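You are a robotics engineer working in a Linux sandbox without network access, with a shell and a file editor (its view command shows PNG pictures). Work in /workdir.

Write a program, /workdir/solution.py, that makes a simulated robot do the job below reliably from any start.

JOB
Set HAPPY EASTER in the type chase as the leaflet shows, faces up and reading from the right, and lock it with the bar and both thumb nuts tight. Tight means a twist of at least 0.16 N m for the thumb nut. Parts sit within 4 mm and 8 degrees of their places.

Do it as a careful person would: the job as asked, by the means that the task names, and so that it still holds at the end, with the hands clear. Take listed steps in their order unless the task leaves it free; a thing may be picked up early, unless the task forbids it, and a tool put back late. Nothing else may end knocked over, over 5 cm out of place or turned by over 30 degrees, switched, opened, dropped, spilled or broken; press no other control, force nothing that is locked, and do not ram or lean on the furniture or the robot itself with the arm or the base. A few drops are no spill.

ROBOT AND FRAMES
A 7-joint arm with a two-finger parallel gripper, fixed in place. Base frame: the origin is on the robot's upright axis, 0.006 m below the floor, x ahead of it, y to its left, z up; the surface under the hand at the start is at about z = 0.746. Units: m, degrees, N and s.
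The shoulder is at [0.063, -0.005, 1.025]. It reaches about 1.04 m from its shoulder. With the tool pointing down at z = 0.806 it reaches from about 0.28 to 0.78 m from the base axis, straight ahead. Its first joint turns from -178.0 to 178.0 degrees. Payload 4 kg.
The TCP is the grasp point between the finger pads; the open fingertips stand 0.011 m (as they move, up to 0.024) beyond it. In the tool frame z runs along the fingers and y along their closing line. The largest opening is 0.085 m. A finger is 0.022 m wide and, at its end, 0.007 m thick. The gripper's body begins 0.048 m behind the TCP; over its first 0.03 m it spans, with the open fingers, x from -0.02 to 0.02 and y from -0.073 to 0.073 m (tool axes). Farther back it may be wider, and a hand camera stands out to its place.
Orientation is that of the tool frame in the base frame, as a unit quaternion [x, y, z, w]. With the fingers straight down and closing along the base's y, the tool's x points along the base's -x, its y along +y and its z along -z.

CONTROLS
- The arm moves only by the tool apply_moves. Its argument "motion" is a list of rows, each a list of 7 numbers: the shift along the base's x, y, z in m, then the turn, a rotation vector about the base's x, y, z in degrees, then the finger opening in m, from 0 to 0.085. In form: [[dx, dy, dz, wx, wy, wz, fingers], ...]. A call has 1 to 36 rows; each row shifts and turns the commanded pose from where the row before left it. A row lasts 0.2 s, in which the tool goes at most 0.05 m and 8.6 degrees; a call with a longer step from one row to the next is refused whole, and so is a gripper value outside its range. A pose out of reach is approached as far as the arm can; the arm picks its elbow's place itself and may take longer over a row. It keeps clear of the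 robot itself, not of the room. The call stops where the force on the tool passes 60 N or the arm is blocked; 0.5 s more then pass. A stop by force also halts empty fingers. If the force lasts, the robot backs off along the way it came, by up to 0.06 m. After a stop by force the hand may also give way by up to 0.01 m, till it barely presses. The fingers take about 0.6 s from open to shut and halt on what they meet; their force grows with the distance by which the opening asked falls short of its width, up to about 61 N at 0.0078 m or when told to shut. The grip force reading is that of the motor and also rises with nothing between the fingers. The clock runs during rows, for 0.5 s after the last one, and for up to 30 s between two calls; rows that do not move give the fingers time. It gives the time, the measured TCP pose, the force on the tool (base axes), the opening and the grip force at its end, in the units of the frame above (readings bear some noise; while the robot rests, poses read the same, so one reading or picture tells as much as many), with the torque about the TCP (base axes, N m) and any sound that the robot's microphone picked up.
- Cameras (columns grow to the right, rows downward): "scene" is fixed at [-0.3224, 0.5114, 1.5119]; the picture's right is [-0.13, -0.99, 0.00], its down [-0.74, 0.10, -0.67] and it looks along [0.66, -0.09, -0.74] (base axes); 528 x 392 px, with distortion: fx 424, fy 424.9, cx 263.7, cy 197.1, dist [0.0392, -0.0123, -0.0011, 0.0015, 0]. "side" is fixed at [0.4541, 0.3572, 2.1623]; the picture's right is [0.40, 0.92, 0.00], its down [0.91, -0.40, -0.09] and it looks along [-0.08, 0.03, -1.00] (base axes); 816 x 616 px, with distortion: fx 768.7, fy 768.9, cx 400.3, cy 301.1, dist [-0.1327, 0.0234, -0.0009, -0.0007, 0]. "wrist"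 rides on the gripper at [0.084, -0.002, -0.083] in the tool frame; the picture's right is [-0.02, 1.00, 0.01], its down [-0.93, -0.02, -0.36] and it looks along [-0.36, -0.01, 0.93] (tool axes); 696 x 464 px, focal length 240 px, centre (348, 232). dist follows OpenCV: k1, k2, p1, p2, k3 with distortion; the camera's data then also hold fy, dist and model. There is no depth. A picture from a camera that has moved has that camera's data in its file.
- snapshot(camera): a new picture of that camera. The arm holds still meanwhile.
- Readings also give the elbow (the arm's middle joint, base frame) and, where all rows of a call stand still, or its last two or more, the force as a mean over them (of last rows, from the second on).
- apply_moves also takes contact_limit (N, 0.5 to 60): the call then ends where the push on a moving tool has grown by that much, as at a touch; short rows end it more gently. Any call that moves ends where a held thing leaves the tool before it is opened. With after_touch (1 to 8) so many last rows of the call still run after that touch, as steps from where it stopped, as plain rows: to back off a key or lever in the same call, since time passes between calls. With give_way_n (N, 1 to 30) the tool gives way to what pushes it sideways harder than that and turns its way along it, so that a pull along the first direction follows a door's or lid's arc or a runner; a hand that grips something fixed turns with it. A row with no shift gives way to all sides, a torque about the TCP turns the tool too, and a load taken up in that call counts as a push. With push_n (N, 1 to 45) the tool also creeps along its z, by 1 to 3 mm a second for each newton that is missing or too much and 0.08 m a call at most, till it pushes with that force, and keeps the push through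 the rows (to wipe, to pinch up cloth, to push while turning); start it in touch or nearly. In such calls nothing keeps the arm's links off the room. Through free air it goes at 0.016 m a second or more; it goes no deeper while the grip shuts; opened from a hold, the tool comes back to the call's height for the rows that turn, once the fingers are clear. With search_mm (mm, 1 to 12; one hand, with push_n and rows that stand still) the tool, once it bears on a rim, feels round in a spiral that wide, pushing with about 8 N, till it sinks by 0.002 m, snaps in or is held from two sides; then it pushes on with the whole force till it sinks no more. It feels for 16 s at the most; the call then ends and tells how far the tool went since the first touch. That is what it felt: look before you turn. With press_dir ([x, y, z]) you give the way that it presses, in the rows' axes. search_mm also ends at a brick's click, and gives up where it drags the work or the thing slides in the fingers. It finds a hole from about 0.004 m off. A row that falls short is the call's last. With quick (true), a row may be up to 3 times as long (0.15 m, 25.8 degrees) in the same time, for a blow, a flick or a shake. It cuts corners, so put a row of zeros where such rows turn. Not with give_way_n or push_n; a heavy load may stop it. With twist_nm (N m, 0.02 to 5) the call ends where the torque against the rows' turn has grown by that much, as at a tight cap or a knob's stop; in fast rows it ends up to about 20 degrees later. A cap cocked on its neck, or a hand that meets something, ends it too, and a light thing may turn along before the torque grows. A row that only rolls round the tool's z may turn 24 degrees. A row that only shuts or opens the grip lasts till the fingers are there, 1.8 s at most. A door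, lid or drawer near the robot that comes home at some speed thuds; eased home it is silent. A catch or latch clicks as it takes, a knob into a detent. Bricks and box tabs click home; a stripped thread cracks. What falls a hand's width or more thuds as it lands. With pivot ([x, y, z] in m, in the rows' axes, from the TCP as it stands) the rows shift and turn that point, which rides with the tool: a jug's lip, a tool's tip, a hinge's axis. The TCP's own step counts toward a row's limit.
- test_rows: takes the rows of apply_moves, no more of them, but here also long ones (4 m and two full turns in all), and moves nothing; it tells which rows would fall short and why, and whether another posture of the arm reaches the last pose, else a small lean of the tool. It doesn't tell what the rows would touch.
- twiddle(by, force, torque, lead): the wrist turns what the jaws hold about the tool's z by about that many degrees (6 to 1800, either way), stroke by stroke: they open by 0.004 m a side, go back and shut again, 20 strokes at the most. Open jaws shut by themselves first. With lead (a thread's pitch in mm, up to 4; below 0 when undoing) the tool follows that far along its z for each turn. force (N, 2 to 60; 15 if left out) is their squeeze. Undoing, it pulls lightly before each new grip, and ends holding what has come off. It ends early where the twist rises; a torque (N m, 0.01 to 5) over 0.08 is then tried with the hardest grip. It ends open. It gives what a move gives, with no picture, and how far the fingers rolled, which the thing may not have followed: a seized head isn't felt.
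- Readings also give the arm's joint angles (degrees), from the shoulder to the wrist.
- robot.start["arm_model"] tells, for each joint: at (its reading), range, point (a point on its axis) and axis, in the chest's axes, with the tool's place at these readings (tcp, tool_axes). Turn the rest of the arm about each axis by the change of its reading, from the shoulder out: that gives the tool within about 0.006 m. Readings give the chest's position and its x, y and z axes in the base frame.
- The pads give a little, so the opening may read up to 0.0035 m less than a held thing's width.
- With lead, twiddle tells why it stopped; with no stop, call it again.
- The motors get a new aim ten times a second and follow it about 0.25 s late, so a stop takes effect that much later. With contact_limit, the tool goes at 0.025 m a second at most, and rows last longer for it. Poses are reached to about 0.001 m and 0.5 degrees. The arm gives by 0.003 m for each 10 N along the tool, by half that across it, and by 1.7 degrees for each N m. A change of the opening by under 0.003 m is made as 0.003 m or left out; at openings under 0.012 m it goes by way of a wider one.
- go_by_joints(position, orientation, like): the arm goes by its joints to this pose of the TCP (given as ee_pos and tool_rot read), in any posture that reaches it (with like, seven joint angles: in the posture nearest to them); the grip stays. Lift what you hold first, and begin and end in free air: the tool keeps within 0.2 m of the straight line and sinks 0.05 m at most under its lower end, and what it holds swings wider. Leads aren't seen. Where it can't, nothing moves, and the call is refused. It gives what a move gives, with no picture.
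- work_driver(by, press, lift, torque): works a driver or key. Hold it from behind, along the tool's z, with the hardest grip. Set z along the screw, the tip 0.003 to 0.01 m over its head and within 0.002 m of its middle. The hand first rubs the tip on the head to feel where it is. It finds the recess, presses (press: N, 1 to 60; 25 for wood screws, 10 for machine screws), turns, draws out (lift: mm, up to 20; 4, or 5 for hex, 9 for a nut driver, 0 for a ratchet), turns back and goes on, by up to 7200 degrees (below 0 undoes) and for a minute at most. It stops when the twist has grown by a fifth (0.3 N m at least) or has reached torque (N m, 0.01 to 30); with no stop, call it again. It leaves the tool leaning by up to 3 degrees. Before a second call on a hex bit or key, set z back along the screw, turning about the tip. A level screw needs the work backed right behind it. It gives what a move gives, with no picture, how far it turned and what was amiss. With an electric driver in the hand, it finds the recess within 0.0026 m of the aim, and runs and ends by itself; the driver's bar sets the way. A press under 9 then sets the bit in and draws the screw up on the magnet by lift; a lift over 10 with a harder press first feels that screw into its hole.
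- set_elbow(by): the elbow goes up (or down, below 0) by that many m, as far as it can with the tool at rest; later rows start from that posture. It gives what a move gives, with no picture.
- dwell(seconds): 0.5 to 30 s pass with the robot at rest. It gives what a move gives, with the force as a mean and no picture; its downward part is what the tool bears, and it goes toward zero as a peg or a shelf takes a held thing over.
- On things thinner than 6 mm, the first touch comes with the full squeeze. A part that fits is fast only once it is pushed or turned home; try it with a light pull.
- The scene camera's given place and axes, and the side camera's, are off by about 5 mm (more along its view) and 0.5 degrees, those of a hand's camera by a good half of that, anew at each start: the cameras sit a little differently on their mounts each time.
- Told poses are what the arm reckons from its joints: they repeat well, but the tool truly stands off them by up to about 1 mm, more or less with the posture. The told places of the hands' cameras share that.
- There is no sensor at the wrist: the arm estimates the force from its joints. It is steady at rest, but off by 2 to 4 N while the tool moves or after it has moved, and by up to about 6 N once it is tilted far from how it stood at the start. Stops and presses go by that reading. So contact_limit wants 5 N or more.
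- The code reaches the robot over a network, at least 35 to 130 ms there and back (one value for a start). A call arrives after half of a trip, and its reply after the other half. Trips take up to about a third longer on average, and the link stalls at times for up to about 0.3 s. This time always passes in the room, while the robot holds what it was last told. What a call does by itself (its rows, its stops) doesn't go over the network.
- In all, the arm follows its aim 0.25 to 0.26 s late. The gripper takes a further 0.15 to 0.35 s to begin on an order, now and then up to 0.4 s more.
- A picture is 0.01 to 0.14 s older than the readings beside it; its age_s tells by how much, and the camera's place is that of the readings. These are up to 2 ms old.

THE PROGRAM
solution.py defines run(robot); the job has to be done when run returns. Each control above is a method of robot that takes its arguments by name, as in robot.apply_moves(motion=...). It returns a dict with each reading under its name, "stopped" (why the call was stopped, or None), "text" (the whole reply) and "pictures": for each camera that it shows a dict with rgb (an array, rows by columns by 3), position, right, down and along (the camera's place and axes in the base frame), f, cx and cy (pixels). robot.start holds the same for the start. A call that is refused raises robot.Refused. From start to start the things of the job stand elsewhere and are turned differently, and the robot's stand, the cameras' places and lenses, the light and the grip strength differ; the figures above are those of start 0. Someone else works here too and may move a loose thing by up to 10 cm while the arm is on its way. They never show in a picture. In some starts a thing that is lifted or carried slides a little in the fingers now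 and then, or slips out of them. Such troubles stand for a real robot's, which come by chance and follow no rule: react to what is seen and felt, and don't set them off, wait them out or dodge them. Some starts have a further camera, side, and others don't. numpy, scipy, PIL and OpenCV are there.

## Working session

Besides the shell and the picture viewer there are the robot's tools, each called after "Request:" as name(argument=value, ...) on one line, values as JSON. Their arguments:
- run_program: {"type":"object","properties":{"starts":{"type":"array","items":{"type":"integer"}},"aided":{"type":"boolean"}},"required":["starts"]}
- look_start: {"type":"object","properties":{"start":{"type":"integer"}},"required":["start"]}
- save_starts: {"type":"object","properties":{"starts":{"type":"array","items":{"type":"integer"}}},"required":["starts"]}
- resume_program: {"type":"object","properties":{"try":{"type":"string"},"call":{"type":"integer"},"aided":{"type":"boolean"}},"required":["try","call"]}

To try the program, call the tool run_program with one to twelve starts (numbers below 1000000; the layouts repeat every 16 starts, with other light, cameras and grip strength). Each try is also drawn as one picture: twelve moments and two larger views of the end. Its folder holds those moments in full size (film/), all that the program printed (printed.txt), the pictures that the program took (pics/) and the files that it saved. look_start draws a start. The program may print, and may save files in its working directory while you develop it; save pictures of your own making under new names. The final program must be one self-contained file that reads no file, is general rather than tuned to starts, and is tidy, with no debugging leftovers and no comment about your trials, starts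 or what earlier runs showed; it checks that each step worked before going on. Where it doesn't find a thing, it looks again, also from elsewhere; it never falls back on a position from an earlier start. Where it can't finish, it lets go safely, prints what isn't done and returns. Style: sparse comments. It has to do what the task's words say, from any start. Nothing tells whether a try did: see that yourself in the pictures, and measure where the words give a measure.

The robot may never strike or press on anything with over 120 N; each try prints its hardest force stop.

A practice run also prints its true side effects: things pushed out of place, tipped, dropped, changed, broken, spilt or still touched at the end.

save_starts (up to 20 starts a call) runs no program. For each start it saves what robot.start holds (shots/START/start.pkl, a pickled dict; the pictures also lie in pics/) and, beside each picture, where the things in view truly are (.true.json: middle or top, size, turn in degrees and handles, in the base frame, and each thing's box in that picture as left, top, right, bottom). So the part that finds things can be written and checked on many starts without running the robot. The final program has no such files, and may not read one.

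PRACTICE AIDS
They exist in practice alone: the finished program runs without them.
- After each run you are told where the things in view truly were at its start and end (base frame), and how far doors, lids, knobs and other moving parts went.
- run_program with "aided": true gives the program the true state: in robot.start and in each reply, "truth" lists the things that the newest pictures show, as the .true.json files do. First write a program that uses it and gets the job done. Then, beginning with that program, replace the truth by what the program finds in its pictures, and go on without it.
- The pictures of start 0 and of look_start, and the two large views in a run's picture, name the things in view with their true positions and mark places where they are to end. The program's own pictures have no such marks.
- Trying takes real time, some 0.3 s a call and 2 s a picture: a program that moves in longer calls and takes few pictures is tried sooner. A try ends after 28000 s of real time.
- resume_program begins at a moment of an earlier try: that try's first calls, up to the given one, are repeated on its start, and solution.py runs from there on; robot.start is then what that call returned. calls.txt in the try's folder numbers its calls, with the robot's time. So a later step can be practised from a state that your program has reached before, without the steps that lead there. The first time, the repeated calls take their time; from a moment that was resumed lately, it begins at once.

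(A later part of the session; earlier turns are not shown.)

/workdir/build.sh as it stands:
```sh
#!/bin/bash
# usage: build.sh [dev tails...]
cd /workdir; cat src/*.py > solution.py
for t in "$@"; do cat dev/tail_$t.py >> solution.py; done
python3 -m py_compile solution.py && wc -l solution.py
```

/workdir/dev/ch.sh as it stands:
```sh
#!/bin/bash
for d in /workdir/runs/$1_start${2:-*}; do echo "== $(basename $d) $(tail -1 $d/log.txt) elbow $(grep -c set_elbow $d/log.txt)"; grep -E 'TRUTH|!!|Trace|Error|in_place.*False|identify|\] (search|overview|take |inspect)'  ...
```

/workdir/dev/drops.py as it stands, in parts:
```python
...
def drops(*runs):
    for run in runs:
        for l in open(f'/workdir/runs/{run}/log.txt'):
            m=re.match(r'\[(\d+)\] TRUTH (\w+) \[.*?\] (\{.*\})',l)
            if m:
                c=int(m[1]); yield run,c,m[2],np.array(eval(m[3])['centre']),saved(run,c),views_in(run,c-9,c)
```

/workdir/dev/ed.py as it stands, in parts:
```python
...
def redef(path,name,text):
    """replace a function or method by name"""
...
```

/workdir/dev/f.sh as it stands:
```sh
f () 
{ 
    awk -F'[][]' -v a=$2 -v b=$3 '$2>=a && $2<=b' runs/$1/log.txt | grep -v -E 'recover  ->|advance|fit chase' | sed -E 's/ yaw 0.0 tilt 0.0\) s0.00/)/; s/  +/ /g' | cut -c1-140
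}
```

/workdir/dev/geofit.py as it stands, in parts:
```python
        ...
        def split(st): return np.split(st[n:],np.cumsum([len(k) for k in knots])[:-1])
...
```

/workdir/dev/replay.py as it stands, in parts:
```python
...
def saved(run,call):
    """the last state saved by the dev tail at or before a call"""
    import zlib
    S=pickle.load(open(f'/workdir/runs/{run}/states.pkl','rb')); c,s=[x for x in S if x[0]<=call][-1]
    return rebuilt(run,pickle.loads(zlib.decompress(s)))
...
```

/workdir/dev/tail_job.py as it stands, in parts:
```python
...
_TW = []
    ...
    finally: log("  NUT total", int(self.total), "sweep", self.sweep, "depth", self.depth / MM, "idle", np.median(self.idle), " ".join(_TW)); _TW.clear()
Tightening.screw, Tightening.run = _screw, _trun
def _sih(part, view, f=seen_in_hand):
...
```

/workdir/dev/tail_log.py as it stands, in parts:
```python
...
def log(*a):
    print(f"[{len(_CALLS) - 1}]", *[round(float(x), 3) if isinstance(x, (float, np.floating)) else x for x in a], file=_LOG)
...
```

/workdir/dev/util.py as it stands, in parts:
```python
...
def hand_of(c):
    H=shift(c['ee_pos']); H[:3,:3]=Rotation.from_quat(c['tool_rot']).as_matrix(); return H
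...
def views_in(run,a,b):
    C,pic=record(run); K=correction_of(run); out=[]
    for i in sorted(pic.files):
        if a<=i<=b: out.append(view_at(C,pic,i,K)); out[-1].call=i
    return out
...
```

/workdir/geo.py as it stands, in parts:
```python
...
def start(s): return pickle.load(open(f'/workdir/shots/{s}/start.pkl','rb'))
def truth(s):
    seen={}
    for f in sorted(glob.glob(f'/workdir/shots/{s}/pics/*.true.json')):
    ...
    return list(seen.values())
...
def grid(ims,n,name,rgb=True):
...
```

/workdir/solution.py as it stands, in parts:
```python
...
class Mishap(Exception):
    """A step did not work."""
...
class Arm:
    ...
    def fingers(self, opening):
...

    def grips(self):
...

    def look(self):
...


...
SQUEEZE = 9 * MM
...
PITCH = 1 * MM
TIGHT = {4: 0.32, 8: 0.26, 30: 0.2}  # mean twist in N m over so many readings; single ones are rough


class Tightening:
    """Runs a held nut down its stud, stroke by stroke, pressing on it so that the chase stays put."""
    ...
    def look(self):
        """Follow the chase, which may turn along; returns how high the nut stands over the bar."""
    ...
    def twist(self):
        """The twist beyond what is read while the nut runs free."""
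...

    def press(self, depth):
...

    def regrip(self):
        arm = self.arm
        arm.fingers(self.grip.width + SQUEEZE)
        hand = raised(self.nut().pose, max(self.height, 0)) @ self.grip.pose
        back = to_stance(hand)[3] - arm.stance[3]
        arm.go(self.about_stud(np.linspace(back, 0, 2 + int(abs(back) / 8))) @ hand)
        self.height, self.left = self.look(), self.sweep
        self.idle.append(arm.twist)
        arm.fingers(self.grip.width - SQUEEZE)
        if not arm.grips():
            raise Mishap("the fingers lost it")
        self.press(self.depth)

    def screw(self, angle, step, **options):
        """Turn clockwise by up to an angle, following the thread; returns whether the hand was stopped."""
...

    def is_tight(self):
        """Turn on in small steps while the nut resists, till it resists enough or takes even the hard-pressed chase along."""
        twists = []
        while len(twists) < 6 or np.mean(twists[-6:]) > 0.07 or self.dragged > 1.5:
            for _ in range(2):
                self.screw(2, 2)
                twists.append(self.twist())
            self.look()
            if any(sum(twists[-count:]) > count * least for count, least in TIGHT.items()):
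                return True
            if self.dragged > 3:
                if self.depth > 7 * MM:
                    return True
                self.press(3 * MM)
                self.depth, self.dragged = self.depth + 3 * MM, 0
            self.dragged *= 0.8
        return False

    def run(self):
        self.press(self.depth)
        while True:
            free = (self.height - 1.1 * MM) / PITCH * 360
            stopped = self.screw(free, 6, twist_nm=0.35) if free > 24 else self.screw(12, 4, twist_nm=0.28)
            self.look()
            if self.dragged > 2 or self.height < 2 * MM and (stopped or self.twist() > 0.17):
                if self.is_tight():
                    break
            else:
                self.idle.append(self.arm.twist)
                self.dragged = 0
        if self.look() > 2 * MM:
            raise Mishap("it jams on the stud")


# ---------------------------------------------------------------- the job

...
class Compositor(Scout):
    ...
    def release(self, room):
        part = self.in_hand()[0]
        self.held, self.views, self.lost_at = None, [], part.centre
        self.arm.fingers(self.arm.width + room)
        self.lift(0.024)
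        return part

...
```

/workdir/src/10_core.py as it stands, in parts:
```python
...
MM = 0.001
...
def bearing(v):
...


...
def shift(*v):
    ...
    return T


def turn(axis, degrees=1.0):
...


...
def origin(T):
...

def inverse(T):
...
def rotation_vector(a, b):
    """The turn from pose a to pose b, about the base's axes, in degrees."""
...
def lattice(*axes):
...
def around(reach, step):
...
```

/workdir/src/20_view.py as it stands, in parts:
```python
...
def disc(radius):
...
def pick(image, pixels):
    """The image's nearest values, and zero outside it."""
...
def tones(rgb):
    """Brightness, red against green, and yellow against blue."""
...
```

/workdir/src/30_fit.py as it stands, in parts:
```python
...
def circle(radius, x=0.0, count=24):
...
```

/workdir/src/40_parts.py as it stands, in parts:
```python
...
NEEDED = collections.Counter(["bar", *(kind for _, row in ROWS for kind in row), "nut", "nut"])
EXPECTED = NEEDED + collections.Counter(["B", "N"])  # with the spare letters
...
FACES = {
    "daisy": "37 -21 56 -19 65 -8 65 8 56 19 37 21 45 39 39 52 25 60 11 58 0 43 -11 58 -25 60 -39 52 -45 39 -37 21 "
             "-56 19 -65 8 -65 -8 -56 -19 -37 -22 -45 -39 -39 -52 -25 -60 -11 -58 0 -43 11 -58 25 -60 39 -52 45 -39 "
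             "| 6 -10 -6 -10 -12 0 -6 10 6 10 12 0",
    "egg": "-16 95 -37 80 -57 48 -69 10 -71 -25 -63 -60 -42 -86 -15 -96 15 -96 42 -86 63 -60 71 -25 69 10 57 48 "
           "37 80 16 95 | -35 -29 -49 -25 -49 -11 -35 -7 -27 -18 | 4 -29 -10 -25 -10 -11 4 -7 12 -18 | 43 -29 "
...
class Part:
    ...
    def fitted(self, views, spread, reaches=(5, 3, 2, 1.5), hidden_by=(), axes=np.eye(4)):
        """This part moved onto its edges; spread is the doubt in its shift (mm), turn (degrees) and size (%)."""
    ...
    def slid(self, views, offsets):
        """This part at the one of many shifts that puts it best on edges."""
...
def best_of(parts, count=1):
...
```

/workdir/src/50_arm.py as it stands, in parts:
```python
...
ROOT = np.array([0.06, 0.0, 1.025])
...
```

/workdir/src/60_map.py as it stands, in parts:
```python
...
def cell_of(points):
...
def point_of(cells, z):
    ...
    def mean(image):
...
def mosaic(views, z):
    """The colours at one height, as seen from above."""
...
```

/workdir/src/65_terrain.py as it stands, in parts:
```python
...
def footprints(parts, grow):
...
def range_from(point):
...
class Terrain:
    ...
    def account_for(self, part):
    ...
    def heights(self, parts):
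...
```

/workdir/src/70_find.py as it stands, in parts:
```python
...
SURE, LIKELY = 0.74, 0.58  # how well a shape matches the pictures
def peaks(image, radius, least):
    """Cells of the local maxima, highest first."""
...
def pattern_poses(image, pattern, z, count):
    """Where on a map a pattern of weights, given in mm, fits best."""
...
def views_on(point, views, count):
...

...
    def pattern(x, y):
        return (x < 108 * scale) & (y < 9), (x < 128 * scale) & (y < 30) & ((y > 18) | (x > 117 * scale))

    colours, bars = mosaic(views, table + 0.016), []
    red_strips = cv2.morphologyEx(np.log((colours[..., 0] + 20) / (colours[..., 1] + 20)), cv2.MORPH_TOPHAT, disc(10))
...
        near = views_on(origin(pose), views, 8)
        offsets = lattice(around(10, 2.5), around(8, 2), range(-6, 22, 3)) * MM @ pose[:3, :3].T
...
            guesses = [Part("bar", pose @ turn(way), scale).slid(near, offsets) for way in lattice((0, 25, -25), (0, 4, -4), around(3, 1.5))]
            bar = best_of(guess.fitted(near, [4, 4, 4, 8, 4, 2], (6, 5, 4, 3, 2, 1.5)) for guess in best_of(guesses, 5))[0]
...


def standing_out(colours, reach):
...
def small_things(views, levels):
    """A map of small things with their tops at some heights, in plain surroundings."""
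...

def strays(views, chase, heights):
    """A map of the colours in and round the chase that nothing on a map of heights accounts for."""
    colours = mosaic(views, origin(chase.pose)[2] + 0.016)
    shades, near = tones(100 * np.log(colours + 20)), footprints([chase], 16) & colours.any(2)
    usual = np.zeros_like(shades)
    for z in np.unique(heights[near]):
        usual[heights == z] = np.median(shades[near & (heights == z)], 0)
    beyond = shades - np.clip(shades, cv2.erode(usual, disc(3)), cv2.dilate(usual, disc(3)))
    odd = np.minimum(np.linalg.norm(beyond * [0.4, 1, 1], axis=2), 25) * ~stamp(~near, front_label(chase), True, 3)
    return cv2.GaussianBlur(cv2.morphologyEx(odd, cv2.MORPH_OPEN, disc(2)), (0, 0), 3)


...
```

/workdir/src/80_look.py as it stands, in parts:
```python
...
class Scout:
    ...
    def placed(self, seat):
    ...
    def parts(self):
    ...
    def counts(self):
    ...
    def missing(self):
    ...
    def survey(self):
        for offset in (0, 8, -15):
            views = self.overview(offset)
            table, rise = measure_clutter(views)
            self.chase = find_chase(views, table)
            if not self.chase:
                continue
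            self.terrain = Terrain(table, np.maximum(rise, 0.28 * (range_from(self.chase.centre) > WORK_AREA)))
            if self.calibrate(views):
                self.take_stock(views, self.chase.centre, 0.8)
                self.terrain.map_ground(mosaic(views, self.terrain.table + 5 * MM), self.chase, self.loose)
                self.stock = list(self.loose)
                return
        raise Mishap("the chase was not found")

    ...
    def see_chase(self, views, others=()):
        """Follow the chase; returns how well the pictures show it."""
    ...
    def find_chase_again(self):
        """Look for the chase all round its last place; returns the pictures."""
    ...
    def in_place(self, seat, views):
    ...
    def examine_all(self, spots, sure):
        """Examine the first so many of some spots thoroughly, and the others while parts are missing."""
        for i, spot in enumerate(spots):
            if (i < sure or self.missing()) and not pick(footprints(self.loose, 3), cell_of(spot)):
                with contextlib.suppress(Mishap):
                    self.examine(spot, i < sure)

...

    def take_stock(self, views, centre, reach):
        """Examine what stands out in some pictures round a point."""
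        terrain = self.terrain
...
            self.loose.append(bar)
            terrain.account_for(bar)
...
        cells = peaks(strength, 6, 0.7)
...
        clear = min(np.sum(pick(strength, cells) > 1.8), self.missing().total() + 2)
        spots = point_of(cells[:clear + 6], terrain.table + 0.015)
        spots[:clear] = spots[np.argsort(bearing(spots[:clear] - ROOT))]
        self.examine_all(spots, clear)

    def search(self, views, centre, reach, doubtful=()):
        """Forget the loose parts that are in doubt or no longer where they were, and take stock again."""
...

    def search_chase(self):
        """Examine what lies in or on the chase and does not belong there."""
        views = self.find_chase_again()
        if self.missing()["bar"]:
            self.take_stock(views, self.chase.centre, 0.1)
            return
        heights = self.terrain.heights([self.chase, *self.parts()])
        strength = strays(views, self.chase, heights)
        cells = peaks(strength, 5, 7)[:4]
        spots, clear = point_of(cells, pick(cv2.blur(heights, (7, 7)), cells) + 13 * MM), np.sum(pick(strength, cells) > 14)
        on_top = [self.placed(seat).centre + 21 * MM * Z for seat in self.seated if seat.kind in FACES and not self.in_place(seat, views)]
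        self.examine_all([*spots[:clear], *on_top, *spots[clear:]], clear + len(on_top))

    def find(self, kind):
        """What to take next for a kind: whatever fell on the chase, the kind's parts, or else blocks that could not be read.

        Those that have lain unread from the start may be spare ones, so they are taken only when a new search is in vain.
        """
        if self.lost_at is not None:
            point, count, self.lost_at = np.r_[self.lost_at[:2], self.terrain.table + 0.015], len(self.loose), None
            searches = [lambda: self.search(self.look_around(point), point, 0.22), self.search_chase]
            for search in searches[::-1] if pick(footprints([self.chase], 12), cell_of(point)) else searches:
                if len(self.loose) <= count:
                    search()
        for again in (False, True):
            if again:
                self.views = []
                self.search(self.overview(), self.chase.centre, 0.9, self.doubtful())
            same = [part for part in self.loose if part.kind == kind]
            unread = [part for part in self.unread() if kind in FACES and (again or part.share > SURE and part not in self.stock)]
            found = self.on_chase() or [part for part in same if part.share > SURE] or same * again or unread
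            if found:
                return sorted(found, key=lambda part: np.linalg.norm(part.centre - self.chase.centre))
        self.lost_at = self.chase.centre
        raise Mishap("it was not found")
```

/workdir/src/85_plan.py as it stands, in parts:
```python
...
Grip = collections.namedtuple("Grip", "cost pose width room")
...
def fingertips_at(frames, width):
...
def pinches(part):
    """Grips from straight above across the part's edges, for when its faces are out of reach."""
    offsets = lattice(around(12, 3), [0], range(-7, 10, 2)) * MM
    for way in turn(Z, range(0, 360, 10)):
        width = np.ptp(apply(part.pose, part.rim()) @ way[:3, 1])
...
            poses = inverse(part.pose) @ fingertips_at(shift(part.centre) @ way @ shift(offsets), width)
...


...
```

```bash
cd /workdir && cat > /tmp/e.py <<'E'
import sys; sys.path.insert(0,'/workdir')
from dev.ed import *
redef('70','find_bar','''
def find_bar(views, table, scale, area):
    def pattern(x, y):
        return (x < 108 * scale) & (y < 9), (x < 128 * scale) & (y < 30) & ((y > 18) | (x > 117 * scale))

    colours, bars = mosaic(views, table + 0.016), []
    red_strips = cv2.morphologyEx(np.log((colours[..., 0] + 20) / (colours[..., 1] + 20)), cv2.MORPH_TOPHAT, disc(10))
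    for pose in pattern_poses(np.minimum(red_strips, 0.15), pattern, table + 4 * MM, 5):
        near = views_on(origin(pose), views, 8)
        offsets = lattice(around(10, 2.5), around(8, 2), range(-6, 22, 3)) * MM @ pose[:3, :3].T
        if near and pick(area, cell_of(origin(pose))) and all(bar.share < 0.88 for bar in bars):
            guesses = [Part("bar", pose @ turn(way), scale).slid(near, offsets) for way in lattice((0, 25, -25), (0, 4, -4), around(3, 1.5))]
            bar = best_of(guess.fitted(near, [4, 4, 4, 8, 4, 2], (6, 5, 4, 3, 2, 1.5)) for guess in best_of(guesses, 5))[0]
            bar.share = (bar.share + max(bar.fitted([view], [0.1, 0.1, 0, 0, 0, 0], (1.5,)).share for view in near)) / 2
            bars.append(bar)
    return next((bar for bar in best_of(bars) if bar.share > SURE), None)
''')
redef('80','take_stock','''
    def take_stock(self, views, centre, reach):
        """Examine what stands out in some pictures round a point."""
        terrain = self.terrain
        open_ground = (cv2.medianBlur(np.uint8(terrain.rise > 0), 31) == 0) & (range_from(ROOT) > 0.22) & (range_from(ROOT) < 0.93)
        interest = np.clip(2.3 * (1 - range_from(centre) / reach), 0, 1) * open_ground
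        if self.missing()["bar"] and (bar := find_bar(views, terrain.table, self.chase.scale, interest)):
            self.loose.append(bar)
            terrain.account_for(bar)
        strength = small_things(views, terrain.table + np.array([0.021, 0.029])) * interest
        cells = peaks(strength, 6, 0.7)
        cells = cells[~pick(footprints([self.chase, *self.parts()], 3), cells)]
        clear = min(np.sum(pick(strength, cells) > 1.8), self.missing().total() + 2)
        spots = point_of(cells[:clear + 6], terrain.table + 0.015)
        spots[:clear] = spots[np.argsort(bearing(spots[:clear] - ROOT))]
        self.examine_all(spots, clear)
''')
sub('85','''        poses = inverse(part.pose) @ fingertips_at(shift(part.centre) @ way @ shift(offsets), width)
        yield [Grip((3 * abs(x) + 10 * z + 5 * width) / MM, pose, width, 0) for (x, _, z), pose in zip(offsets, poses) if width < 0.06]
''','''        if width < 0.06:
            poses = inverse(part.pose) @ fingertips_at(shift(part.centre) @ way @ shift(offsets), width)
            yield [Grip((3 * abs(x) + 10 * z + 5 * width) / MM, pose, width, 0) for (x, _, z), pose in zip(offsets, poses)]
''')
E
python3 /tmp/e.py; cat > /tmp/t.py <<'E'
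import sys; sys.path.insert(0,'/workdir')
from dev.drops import *
from multiprocessing import Pool
def area(j): return cv2.medianBlur(np.uint8(j.terrain.rise > 0), 31) == 0
def one(run):
    S=pickle.load(open(f'runs/{run}/states.pkl','rb')); j=saved(run,S[0][0]); V=views_in(run,3,49)[:22]
    tb=[t for t in truth(int(run.split('start')[1])%16) if 'bar' in t['name']][0]
    b=find_bar(V,j.terrain.table,j.chase.scale,area(j)); return b and (int(np.linalg.norm((b.centre-tb['centre'])[:2])/MM),round(float(b.share),2))
if __name__=='__main__':
    print(Pool(2).map(one,LAYOUTS))
    j=saved('026_start20',181)
    for a,b in((150,159),(172,181)):
        b=find_bar(views_in('026_start20',a,b),j.terrain.table,j.chase.scale,area(j)); print(b.centre,b.share,b.tilt)
    for run,c,k,p,j,V in drops('023_start18','023_start21','024_start17','024_start19','026_start20'):
        if k=='bar': b=find_bar(V,j.terrain.table,j.chase.scale,area(j)); print(b and (np.round((b.centre-p)/MM),round(b.share,2),round(b.tilt)))
E
python3 /tmp/t.py; dev/ch.sh 026 '2[26]' | grep -E 'overview|nut' | sed -E 's/\[[0-9]+\] !!/!!/g' | cut -c1-420
```

```text
[(0, 0.97), (0, 0.97), (0, 0.97), (0, 0.98), (1, 0.95), (1, 0.98), (1, 0.91), (1, 0.97), (1, 0.99), (0, 0.94), (0, 0.97), (0, 0.99), (1, 0.96), (0, 0.9), (0, 0.98), (0, 0.96)]
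[0.3282 0.2874 0.7378] 0.8425134264232008 3.4780520259893586
[0.3264 0.2861 0.7355] 0.804851092473666 8.006615519960018
(array([ 0.,  0., -2.]), np.float64(0.94), 28)
(array([-0.,  0., -1.]), np.float64(0.92), 23)
(array([1., 0., 0.]), np.float64(0.95), 22)
(array([ 3., 13.,  1.]), np.float64(0.84), 7)
(array([-0., -2., -0.]), np.float64(0.9), 26)
[312] H [-13. 27. 15.] H(31) s0.79 - - - take H(0) s0.73 overview search - nut(0) s0.84 - H(0) s0.88 take take search_chase 
[558] P [-26. 30. 16.] - - - - search - overview search !! look_at [892 198 762] stopped in row 19: the arm was blocked (hand on something outside); the commanded pose is !! look_at [892 198 762] stopped in row 4: the force on the tool passed its limit at 70 N (the readings are from a - - - - - - - - search_chase P(77) s0.82 take !! take P(90) s0.83 take P(0) s0.88 take !! lower [ 57 455 792 166 0 0] 0.004092 it does
[1355] egg [15. -1. 25.] - - - - search - - overview search - - - - - !! look_at [-42 210 762] a pose is out of reach - - - search_chase - - block(90) s0.76 - take !! set_down [ 67 479 778 -67 16 -40] it slid in the fingers egg(0) s0.91 take inspect take search_chase 
[1581] nut unknown nut(0) s0.88 take search_chase 
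[1605] nut unknown - nut(0) s0.78 !! advance nut nut(0) s0.78 test: let go on the stud search_chase nut(0) s0.73 - - - take search_chase 
[1842] nut unknown nut(70) s0.66 - - - take nut(0) s0.86 take search_chase 
[1892] nut unknown nut(0) s0.82 take inspect 
[631] Y [-12. 98. 6.] - - search - overview search - Y(90) s0.86 take Y(0) s0.89 take take search_chase 
[1229] egg [-77. -88. 3.] - - search - - - overview search - egg(90) s0.88 take egg(0) s0.90 take inspect take search_chase 
[1392] nut unknown nut(90) s0.77 take !! set_down [-16 479 758 66 20 48] it slid in the fingers - search nut(90) s0.93 take search_chase 
[1456] nut unknown nut(90) s0.72 - take !! take search_chase nut(90) s0.77 take !! take nut(70) s0.80 take !! set_down [ 4 540 760 -92 -2 -52] it slid in the fingers nut(0) s0.89 take !! put_in nut test: let go on the stud search_chase nut(0) s0.80 take !! set_down [-16 492 757 106 -17 57] it slid in the fingers nut(0) s0.90 take search_chase 
[1792] nut unknown - - egg(35) s0.78 search - - - - overview search - - - - - - - search_chase nut(0) s0.90 take search_chase 
[1950] nut unknown in_place P -> False nut(0) s0.82 take !! take !! set_down [ 8 541 764 -109 -11 -31] it slid in the fingers nut(0) s0.96 take inspect 
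```

```bash
cd /workdir && cat > /tmp/e.py <<'E'
import sys; sys.path.insert(0,'/workdir')
from dev.ed import *
sub('70','def strays(views, chase, heights):','def strays(views, chase, heights, mat):',
'''    shades, near = tones(100 * np.log(colours + 20)), footprints([chase], 16) & colours.any(2)
    usual = np.zeros_like(shades)
''','''    near = (cv2.erode(mat | footprints([chase], 14), disc(6)) > 0) & footprints([chase], 35) & colours.any(2)
    shades, usual = tones(100 * np.log(colours + 20)), np.zeros(colours.shape, np.float32)
''')
sub('80','strays(views, self.chase, heights)','strays(views, self.chase, heights, self.terrain.mat)',
'''            if (i < sure or self.missing()) and not''','''            if (EXPECTED if i < sure else NEEDED) - self.counts() and not''',
'''"""Examine the first so many of some spots thoroughly, and the others while parts are missing."""''','''"""Examine some spots while parts are missing, the first so many of them thoroughly."""''')
E
python3 /tmp/e.py; cat > /tmp/t.py <<'E'
import sys; sys.path.insert(0,'/workdir')
from dev.drops import *
from multiprocessing import Pool
def one(r):
  ims=[]
  for run,c,k,p,j,V in drops(r):
    if k=='bar': continue
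    j.see_chase(V); H=j.terrain.heights([j.chase,*j.parts()])
    s=strays(V,j.chase,H,j.terrain.mat); P=peaks(s,5,7)[:4]; S=point_of(P,pick(cv2.blur(H,(7,7)),P)+.013)
    R=[(int(np.linalg.norm(x[:2]-p[:2])/MM),int((x-p)[2]/MM),int(pick(s,q))) for q,x in zip(P,S)]
    bad=not R or R[0][0]>8 or R[0][2]<14
    print(c,k,R if bad else (R[0],R[1:] and R[1][2]),end='\n' if bad else '; ')
    if bad or c==558: ims.append(cv2.resize(cm(V,origin(j.chase.pose)[2]+.016,p,35),(220,220)))
  return ims
if __name__=='__main__': grid(sum(Pool(2).map(one,['026_start22','026_start26']),[]),5,'v/a.jpg')
E
python3 /tmp/t.py; . dev/f.sh; f 026_start22 558 590 | grep -E 'identify|!!' | head -5
```

```text
160 daisy ((4, -1, 19), 10); 212 H ((2, 0, 23), 9); 274 A ((1, -1, 17), 7); 361 P ((3, 0, 21), 8); 500 P ((1, 0, 17), 10); 631 Y ((4, 0, 23), 10); 767 daisy ((2, 0, 17), 9); 844 E ((2, 2, 15), 10); 913 A ((2, 3, 21), 11); 1015 S ((3, 0, 21), 9); 1102 T ((3, -1, 19), 10); 1155 E [(66, -18, 8), (8, 2, 8), (43, -18, 7), (50, 2, 7)]
1192 R ((3, 2, 18), 10); 1229 egg ((6, 3, 24), 8); 227 daisy ((4, 0, 21), 12); 312 H ((1, -1, 23), 16); 452 A ((4, -2, 21), 15); 506 P ((4, -2, 22), 19); 558 P ((2, -1, 23), 15); 794 Y ((4, -1, 19), 12); 831 daisy ((2, 3, 23), 12); 915 E ((2, -2, 19), 12); 1004 A ((3, -2, 21), 12); 1062 S ((1, -2, 19), 12); 1130 T ((4, -2, 21), 12); 1227 E ((1, -2, 17), 13); 1295 R ((1, 1, 23), 12); 1355 egg [(57, 0, 13), (2, 0, 12), (83, -11, 10), (88, -11, 9)]
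[571] identify [302 386 768] True -> None 
[573] identify [394 430 779] False -> None 
[577] identify [432 420 767] False -> None 
[579] identify [312 252 760] False -> None 
```

View /workdir/v/a.jpg

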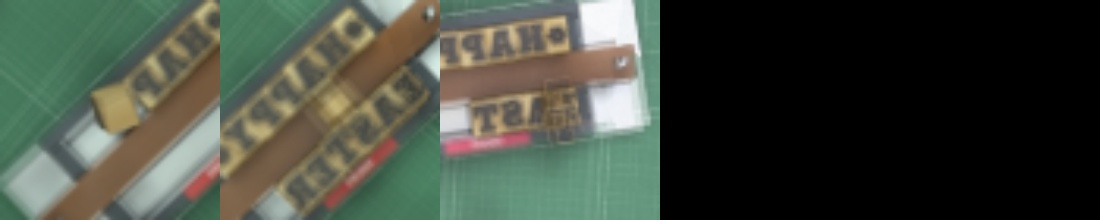

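```bash
cd /workdir && cat > /tmp/e.py <<'E'
import sys; sys.path.insert(0,'/workdir')
from dev.ed import *
redef('80','search_chase','''
    def search_chase(self):
        """Examine what lies in, on or beside the chase and does not belong there."""
        views, known = self.find_chase_again(), list(self.loose)
        if self.missing()["bar"]:
            self.take_stock(views, self.chase.centre, 0.1)
            return
        heights = self.terrain.heights([self.chase, *self.parts()])
        cells = peaks(strays(views, self.chase, heights, self.terrain.mat), 5, 6)[:4]
        spots = point_of(cells, pick(cv2.blur(heights, (7, 7)), cells) + 13 * MM)
        on_top = [self.placed(seat).centre + 21 * MM * Z for seat in self.seated if seat.kind in FACES and not self.in_place(seat, views)]
        self.examine_all([*spots[:1], *on_top, *spots[1:]], len(on_top) + 2)
        if not self.missing():
            self.loose = [part for part in self.loose if part.share > SURE or part in known]
''')
sub('80','pick(footprints([self.chase], 12), cell_of(point))','pick(footprints([self.chase], 20), cell_of(point))')
E
python3 /tmp/e.py; grep -h NUT runs/026_start2[26]/log.txt | sed -E 's/(idle [-0-9.]+).*(.{230})$/\1 ..\2/'; grep -h -o -i -E '.{30}(crack|thud|click).{20}' runs/026_start2[26]/calls.txt | sort | uniq -c | head -5
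```

```text
[1636]   NUT total 936 sweep 312 depth 3.0 idle 0.29 312:23(h5.7) 312:28(h4.9) 312:19(h4.1)
[1818]   NUT total 1524 sweep 312 depth 3.0 idle 0.24 ..24(h0.2) 12:35(h0.2) 12:21(h0.1) 12:24(h0.1) 12:24(h0.1) 12:41(h0.0) 12:40(h0.0) 12:41(h-0.0) 12:27(h-0.1) 12:24(h-0.1) 12:43(h-0.1) 41 43 44 40 40 45 46 46 40 37 30 33 37 33 33 25 28 30 32 32 12:37(h-0.3) 12:50(h-0.3) 53 57 48 66
[2018]   NUT total 2480 sweep 312 depth 3.0 idle 0.315 ..26(h1.4) 96:28(h1.1) 12:22(h1.1) 12:27(h1.1) 12:33(h1.0) 12:28(h1.0) 12:34(h1.0) 12:35(h0.9) 12:41(h0.9) 12:32(h0.9) 12:42(h0.8) 12:35(h0.8) 12:36(h0.8) 12:31(h0.7) 12:30(h0.7) 12:42(h0.7) 12:56(h0.6) 52 56 57 43 56 61 68 62 65 57
[1557]   NUT total 936 sweep 312 depth 3.0 idle 0.09 312:10(h5.3) 312:6(h4.3) 312:7(h3.4)
[1749]   NUT total 1622 sweep 312 depth 3.0 idle 0.1 ..4) 12:8(h0.4) 12:2(h0.3) 12:10(h0.3) 12:11(h0.3) 12:7(h0.2) 12:12(h0.2) 12:21(h0.2) 12:18(h0.1) 12:-10(h0.1) 12:8(h0.1) 12:2(h0.0) 12:28(h-0.0) 13 13 10 16 21 12 12:12(h-0.2) 12:16(h-0.2) 10S:7(h-0.2) 39 35 21 36 33 30 38 54 53 60
[2148]   NUT total 2556 sweep 312 depth 3.0 idle 0.09 ..2:28(h0.6) 21 14 11 11 5 6 12:14(h0.5) 12:-1(h0.5) 12:12(h0.5) 12:15(h0.4) 12:6(h0.4) 12:4(h0.4) 12:5(h0.3) 12:-2(h0.3) 12:9(h0.3) 12:1(h0.2) 12:12(h0.2) 12:7(h0.2) 12:27(h0.2) 31 31 32 33 32 26 33 25 37 28 19 27 31 23 49 50 55 54
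```

```bash
cd /workdir && cat dev/tw.py | cut -c1-200; python3 -c "import matplotlib; print(matplotlib.__version__)"; cat > /tmp/t.py <<'E'
import sys,re; sys.path.insert(0,'/workdir')
from dev.util import *
out=[]
for d in sorted(glob.glob('runs/02[026]_*')+glob.glob('runs/019_*')):
    L=open(d+'/log.txt').read(); C=None
    for m in re.finditer(r'\[(\d+)\]\s+NUT total (\d+)',L):
        if int(m[2])<1200: continue
        C=C or pickle.load(open(d+'/calls.pkl','rb')); rows=[]; ang=0; i=int(m[1])
        while ang>-600:
            n,k,r=C[i]; i-=1
            if n!='apply_moves': continue
            M=np.array(k['motion']); a=-M[:,5].sum(); shut=M[-1,6]<.02
            p=[c[2] for c in C[:i+1] if 'ee_pos' in c[2]][-1]; got=-rotation_vector(hand_of(p),hand_of(r))[2]
            rows.append((ang,r['wrist_torque'][2],shut,a,got,r['time_s'],bool(r['stopped']),r['joint angles'][6],*r['force'],*r['wrist_torque'][:2]))
            if shut: ang-=got%360 if r['stopped'] and got>0 else a
        out.append((d[5:],np.array(rows[::-1])))
pickle.dump(out,open('/tmp/nuts.pkl','wb')); print(len(out))
E
python3 /tmp/t.py; cat > /tmp/u.py <<'E'
import sys,re; sys.path.insert(0,'/workdir')
from dev.util import *
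ims=[]
for name,R in pickle.load(open('/tmp/nuts.pkl','rb')):
    im=np.full((130,270,3),255,np.uint8); b=np.median(R[R[:,0]<-80,1])
    P=lambda a,t:(int(265+a*.8),int(95-t*150))
    for t,c in((0,(0,0,0)),(.16,(200,200,200)),(.32,(200,200,200))): cv2.line(im,P(-400,t),P(5,t),c)
    for r in R: cv2.circle(im,P(r[0],r[1]-b),2,(0,160,0) if not r[2] else (255,0,0) if r[6] else (0,0,255),-1)
    cv2.putText(im,'%s %.2f'%(name[9:],b),(2,12),0,.4,(0,0,0)); im[:,-1]=im[-1]=128; ims.append(im)
grid(ims,5,'v/a.jpg')
E
python3 /tmp/u.py
```

```text
from dev.util import *
C,pic=record(sys.argv[1]); last=None
for i in range(int(sys.argv[2]),int(sys.argv[3])):
    n,kw,r=C[i]
    if n!='apply_moves': continue
    H=hand_of(r); m=np.sum(kw['motion'],0)
    if last is not None: print(i,'cmd z%.1f w%.1f'%(m[2]/MM,m[5]),'got',np.round(gap(last,H),1),'F',r['force'],'T',r['wrist_torque'],r['width'],r['gripper_force'],'STOP'*bool(r['stopped']))
    last=H
24Traceback (most recent call last):
  File "<string>", line 1, in <module>
    import matplotlib; print(matplotlib.__version__)
    ^^^^^^^^^^^^^^^^^
ModuleNotFoundError: No module named 'matplotlib'
```

View /workdir/v/a.jpg

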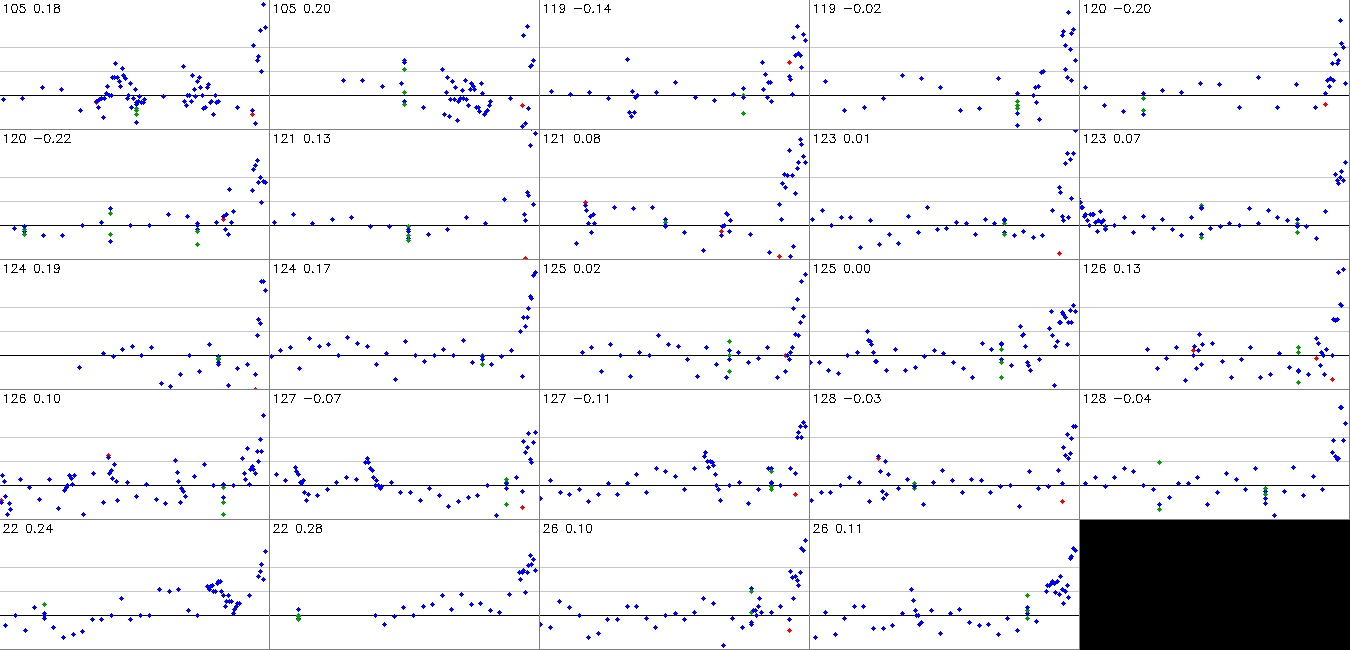

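```bash
cd /workdir && cat > /tmp/t.py <<'E'
import sys,re; sys.path.insert(0,'/workdir')
from dev.util import *
free=[];fin=[]
for d in sorted(glob.glob('runs/02[026]_*')+glob.glob('runs/019_*')):
    L=open(d+'/log.txt').read(); C=None
    for m in re.finditer(r'\[(\d+)\]\s+NUT total (\d+)',L):
        if int(m[2])<1200: continue
        C=C or pickle.load(open(d+'/calls.pkl','rb')); e=int(m[1]); s=max(int(x) for x in re.findall(r'\[(\d+)\]\s+(?:lower|fit nut)',L[:m.start()]))
        A=[c for c in C[s+2:e+2] if c[0]=='apply_moves']; D=[]
        for a,b in zip(A,A[1:]):
            if a[1]['motion'][-1][6]<.02<b[1]['motion'][-1][6]: D.append((a[2]['wrist_torque'][2]-b[2]['wrist_torque'][2],-rotation_vector(hand_of(a[2]),hand_of(b[2]))[2]))
        free+=D[:-1]; fin.append(D[-1]); print(d[14:],np.int32(np.round(np.array(D)[:,0]*100)),np.int32(np.round(np.array(D)[:,1]*100)))
print(np.mean(free,0),np.std(free,0),np.mean(fin,0),np.std(fin,0))
E
python3 /tmp/t.py
```

```text
105 [ 0  1 -1  8 16  1  1 -5 40] [  0   0   0   0   0   0   7   0 -11]
105 [ 1 -1  2  2 -1  1 -1  2 95] [  0   0   0  -7 -16   0   0  25  87]
119 [ 2  2  1 13  1  5 39] [ 0  0  0  0 14  0 16]
119 [ 4 -2 -3 -9 -1 10 34] [  0   0   0  11  36   0 -25]
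120 [ 0  1  0 -9  2  2 11 29] [  0   0   0   0   0   0 -11  16]
120 [-6 -1  2  2  1  5 -2  4  3  4  3  1  1  5  1  3  2  7  2  2  3  1 32] [ 0  0  0  0  0 11  0  0  0 11  0  0  0  0  0 11 11  0 11 13 11 11 58]
121 [ 4  2  1  2  3  0  1  1 71] [-16 -16  16   0   6   0   0   0   0]
121 [-12   1   1   2   2   1   2   2  53] [-16   0   0   0   0   0   0   0  36]
123 [ 1  4  2  6  1  0 -5  1 64] [  0   0  47   0  11   0   0 -11  32]
123 [ 1 -3  1  0  2  0  1 -4  3 -2 -1  2 -1  1  0  2 -1  2  2  2  3 51] [  0   0   0   0   0 -11   0   0   0   0   3   0   0  11 -14   0   0   0  11   0   0  32]
124 [ 0 -2  0  1  0  0  1 33] [0 0 0 0 0 0 0 7]
124 [ 1 -1  0  1  1  1  1 60] [  0   0   0   0 -11  11  11   9]
125 [ 1  7  0  0  3 -1  2  3 49] [ 0  0  0  0  0  0 16  0  9]
125 [ 2  0  2  2  4 11  2  2 23] [16  0 16  9  7  9  0  0 92]
126 [ 1  7  2 -7  6 13  4  3 60] [-8 49  0  0  0  8  0  0 23]
126 [ -3   3  -5   1 -12   9   3   3  56] [ 0  0  0  0  0  0 16  0 11]
127 [ 2  0  0 -1  1  0 46] [ 0  6  0  0 10  0 11]
127 [ 1 -2 -9  7  0  2 39] [-16   0  16   9   0   0  23]
128 [-2 -2  2  2  1  1 38] [ 0  0  0  0  0  0 23]
128 [-2 -2 -8 -5  1  1 -2 15  1 -5  1  1  2  0 -2 33] [  0 -13   0   0  -1   0   0   0   0   0   0   0   0 -11   0  12]
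22 [ 2  8  1  1 26] [ 0  0 16  7 57]
22 [ 0  0  0  1  1  1 -1 23] [ 0  0  0  0  0  0  0 81]
26 [ 1  1  2  2  2 45] [-11   0   0   0   0  49]
26 [-1  3 -1 -1  1  1  1  3 37] [  0   0  11   0   0   0   0   0 130]
[0.0113 0.0168] [0.0371 0.0796] [0.4483 0.3252] [0.1658 0.3535]
```

```bash
cd /workdir && cat > /tmp/e.py <<'E'
import sys; sys.path.insert(0,'/workdir')
from dev.ed import *
sub('88','''TIGHT = {4: 0.32, 8: 0.26, 30: 0.2}  # mean twist in N m over so many readings; single ones are rough
''','''TIGHT = 0.16
FIRM = {4: 0.32, 8: 0.26, 30: 0.18}  # mean twist in N m over so many readings; single ones are rough
''','def is_tight(self):','def feels_firm(self):','in TIGHT.items()','in FIRM.items()',
'''    def regrip(self):
        arm = self.arm
        arm.fingers(self.grip.width + SQUEEZE)
''','''    def let_go(self):
        """Returns the twist that goes off the hand as it opens, which is free of the reading's drift."""
        loaded, self.left = self.arm.twist, 0
        self.arm.fingers(self.grip.width + SQUEEZE)
        return loaded - self.arm.twist

    def regrip(self):
        arm = self.arm
        self.let_go()
''')
redef('88','run','''
    def run(self):
        self.press(self.depth)
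        margin = 0
        while margin < 0.1:
            free = (self.height - 1.1 * MM) / PITCH * 360
            stopped = self.screw(free, 6, twist_nm=0.35) if free > 24 else self.screw(12, 4, twist_nm=0.28)
            self.look()
            if self.dragged > 2 or self.height < 2 * MM and (stopped or self.twist() > TIGHT):
                if self.feels_firm():
                    margin += max(self.let_go() - TIGHT, 0)
            else:
                self.idle.append(self.arm.twist)
                self.dragged = 0
        if self.look() > 2 * MM:
            raise Mishap("it jams on the stud")
''')
sub('90','''        self.arm.fingers(self.arm.width + room)
''','''        if self.arm.grips():
            self.arm.fingers(self.arm.width + room)
''')
sub('dev/tail_job.py','''Tightening.screw, Tightening.run =''','''def _letgo(self, f=Tightening.let_go):
    r = f(self); _TW.append("L%d" % (r * 100)); return r
Tightening.let_go = _letgo
Tightening.screw, Tightening.run =''')
E
python3 /tmp/e.py; ./build.sh log job; python3 -m pyflakes solution.py 2>&1 | head -5
```

```text
2080 solution.py
python3.13: No module named pyflakes
```

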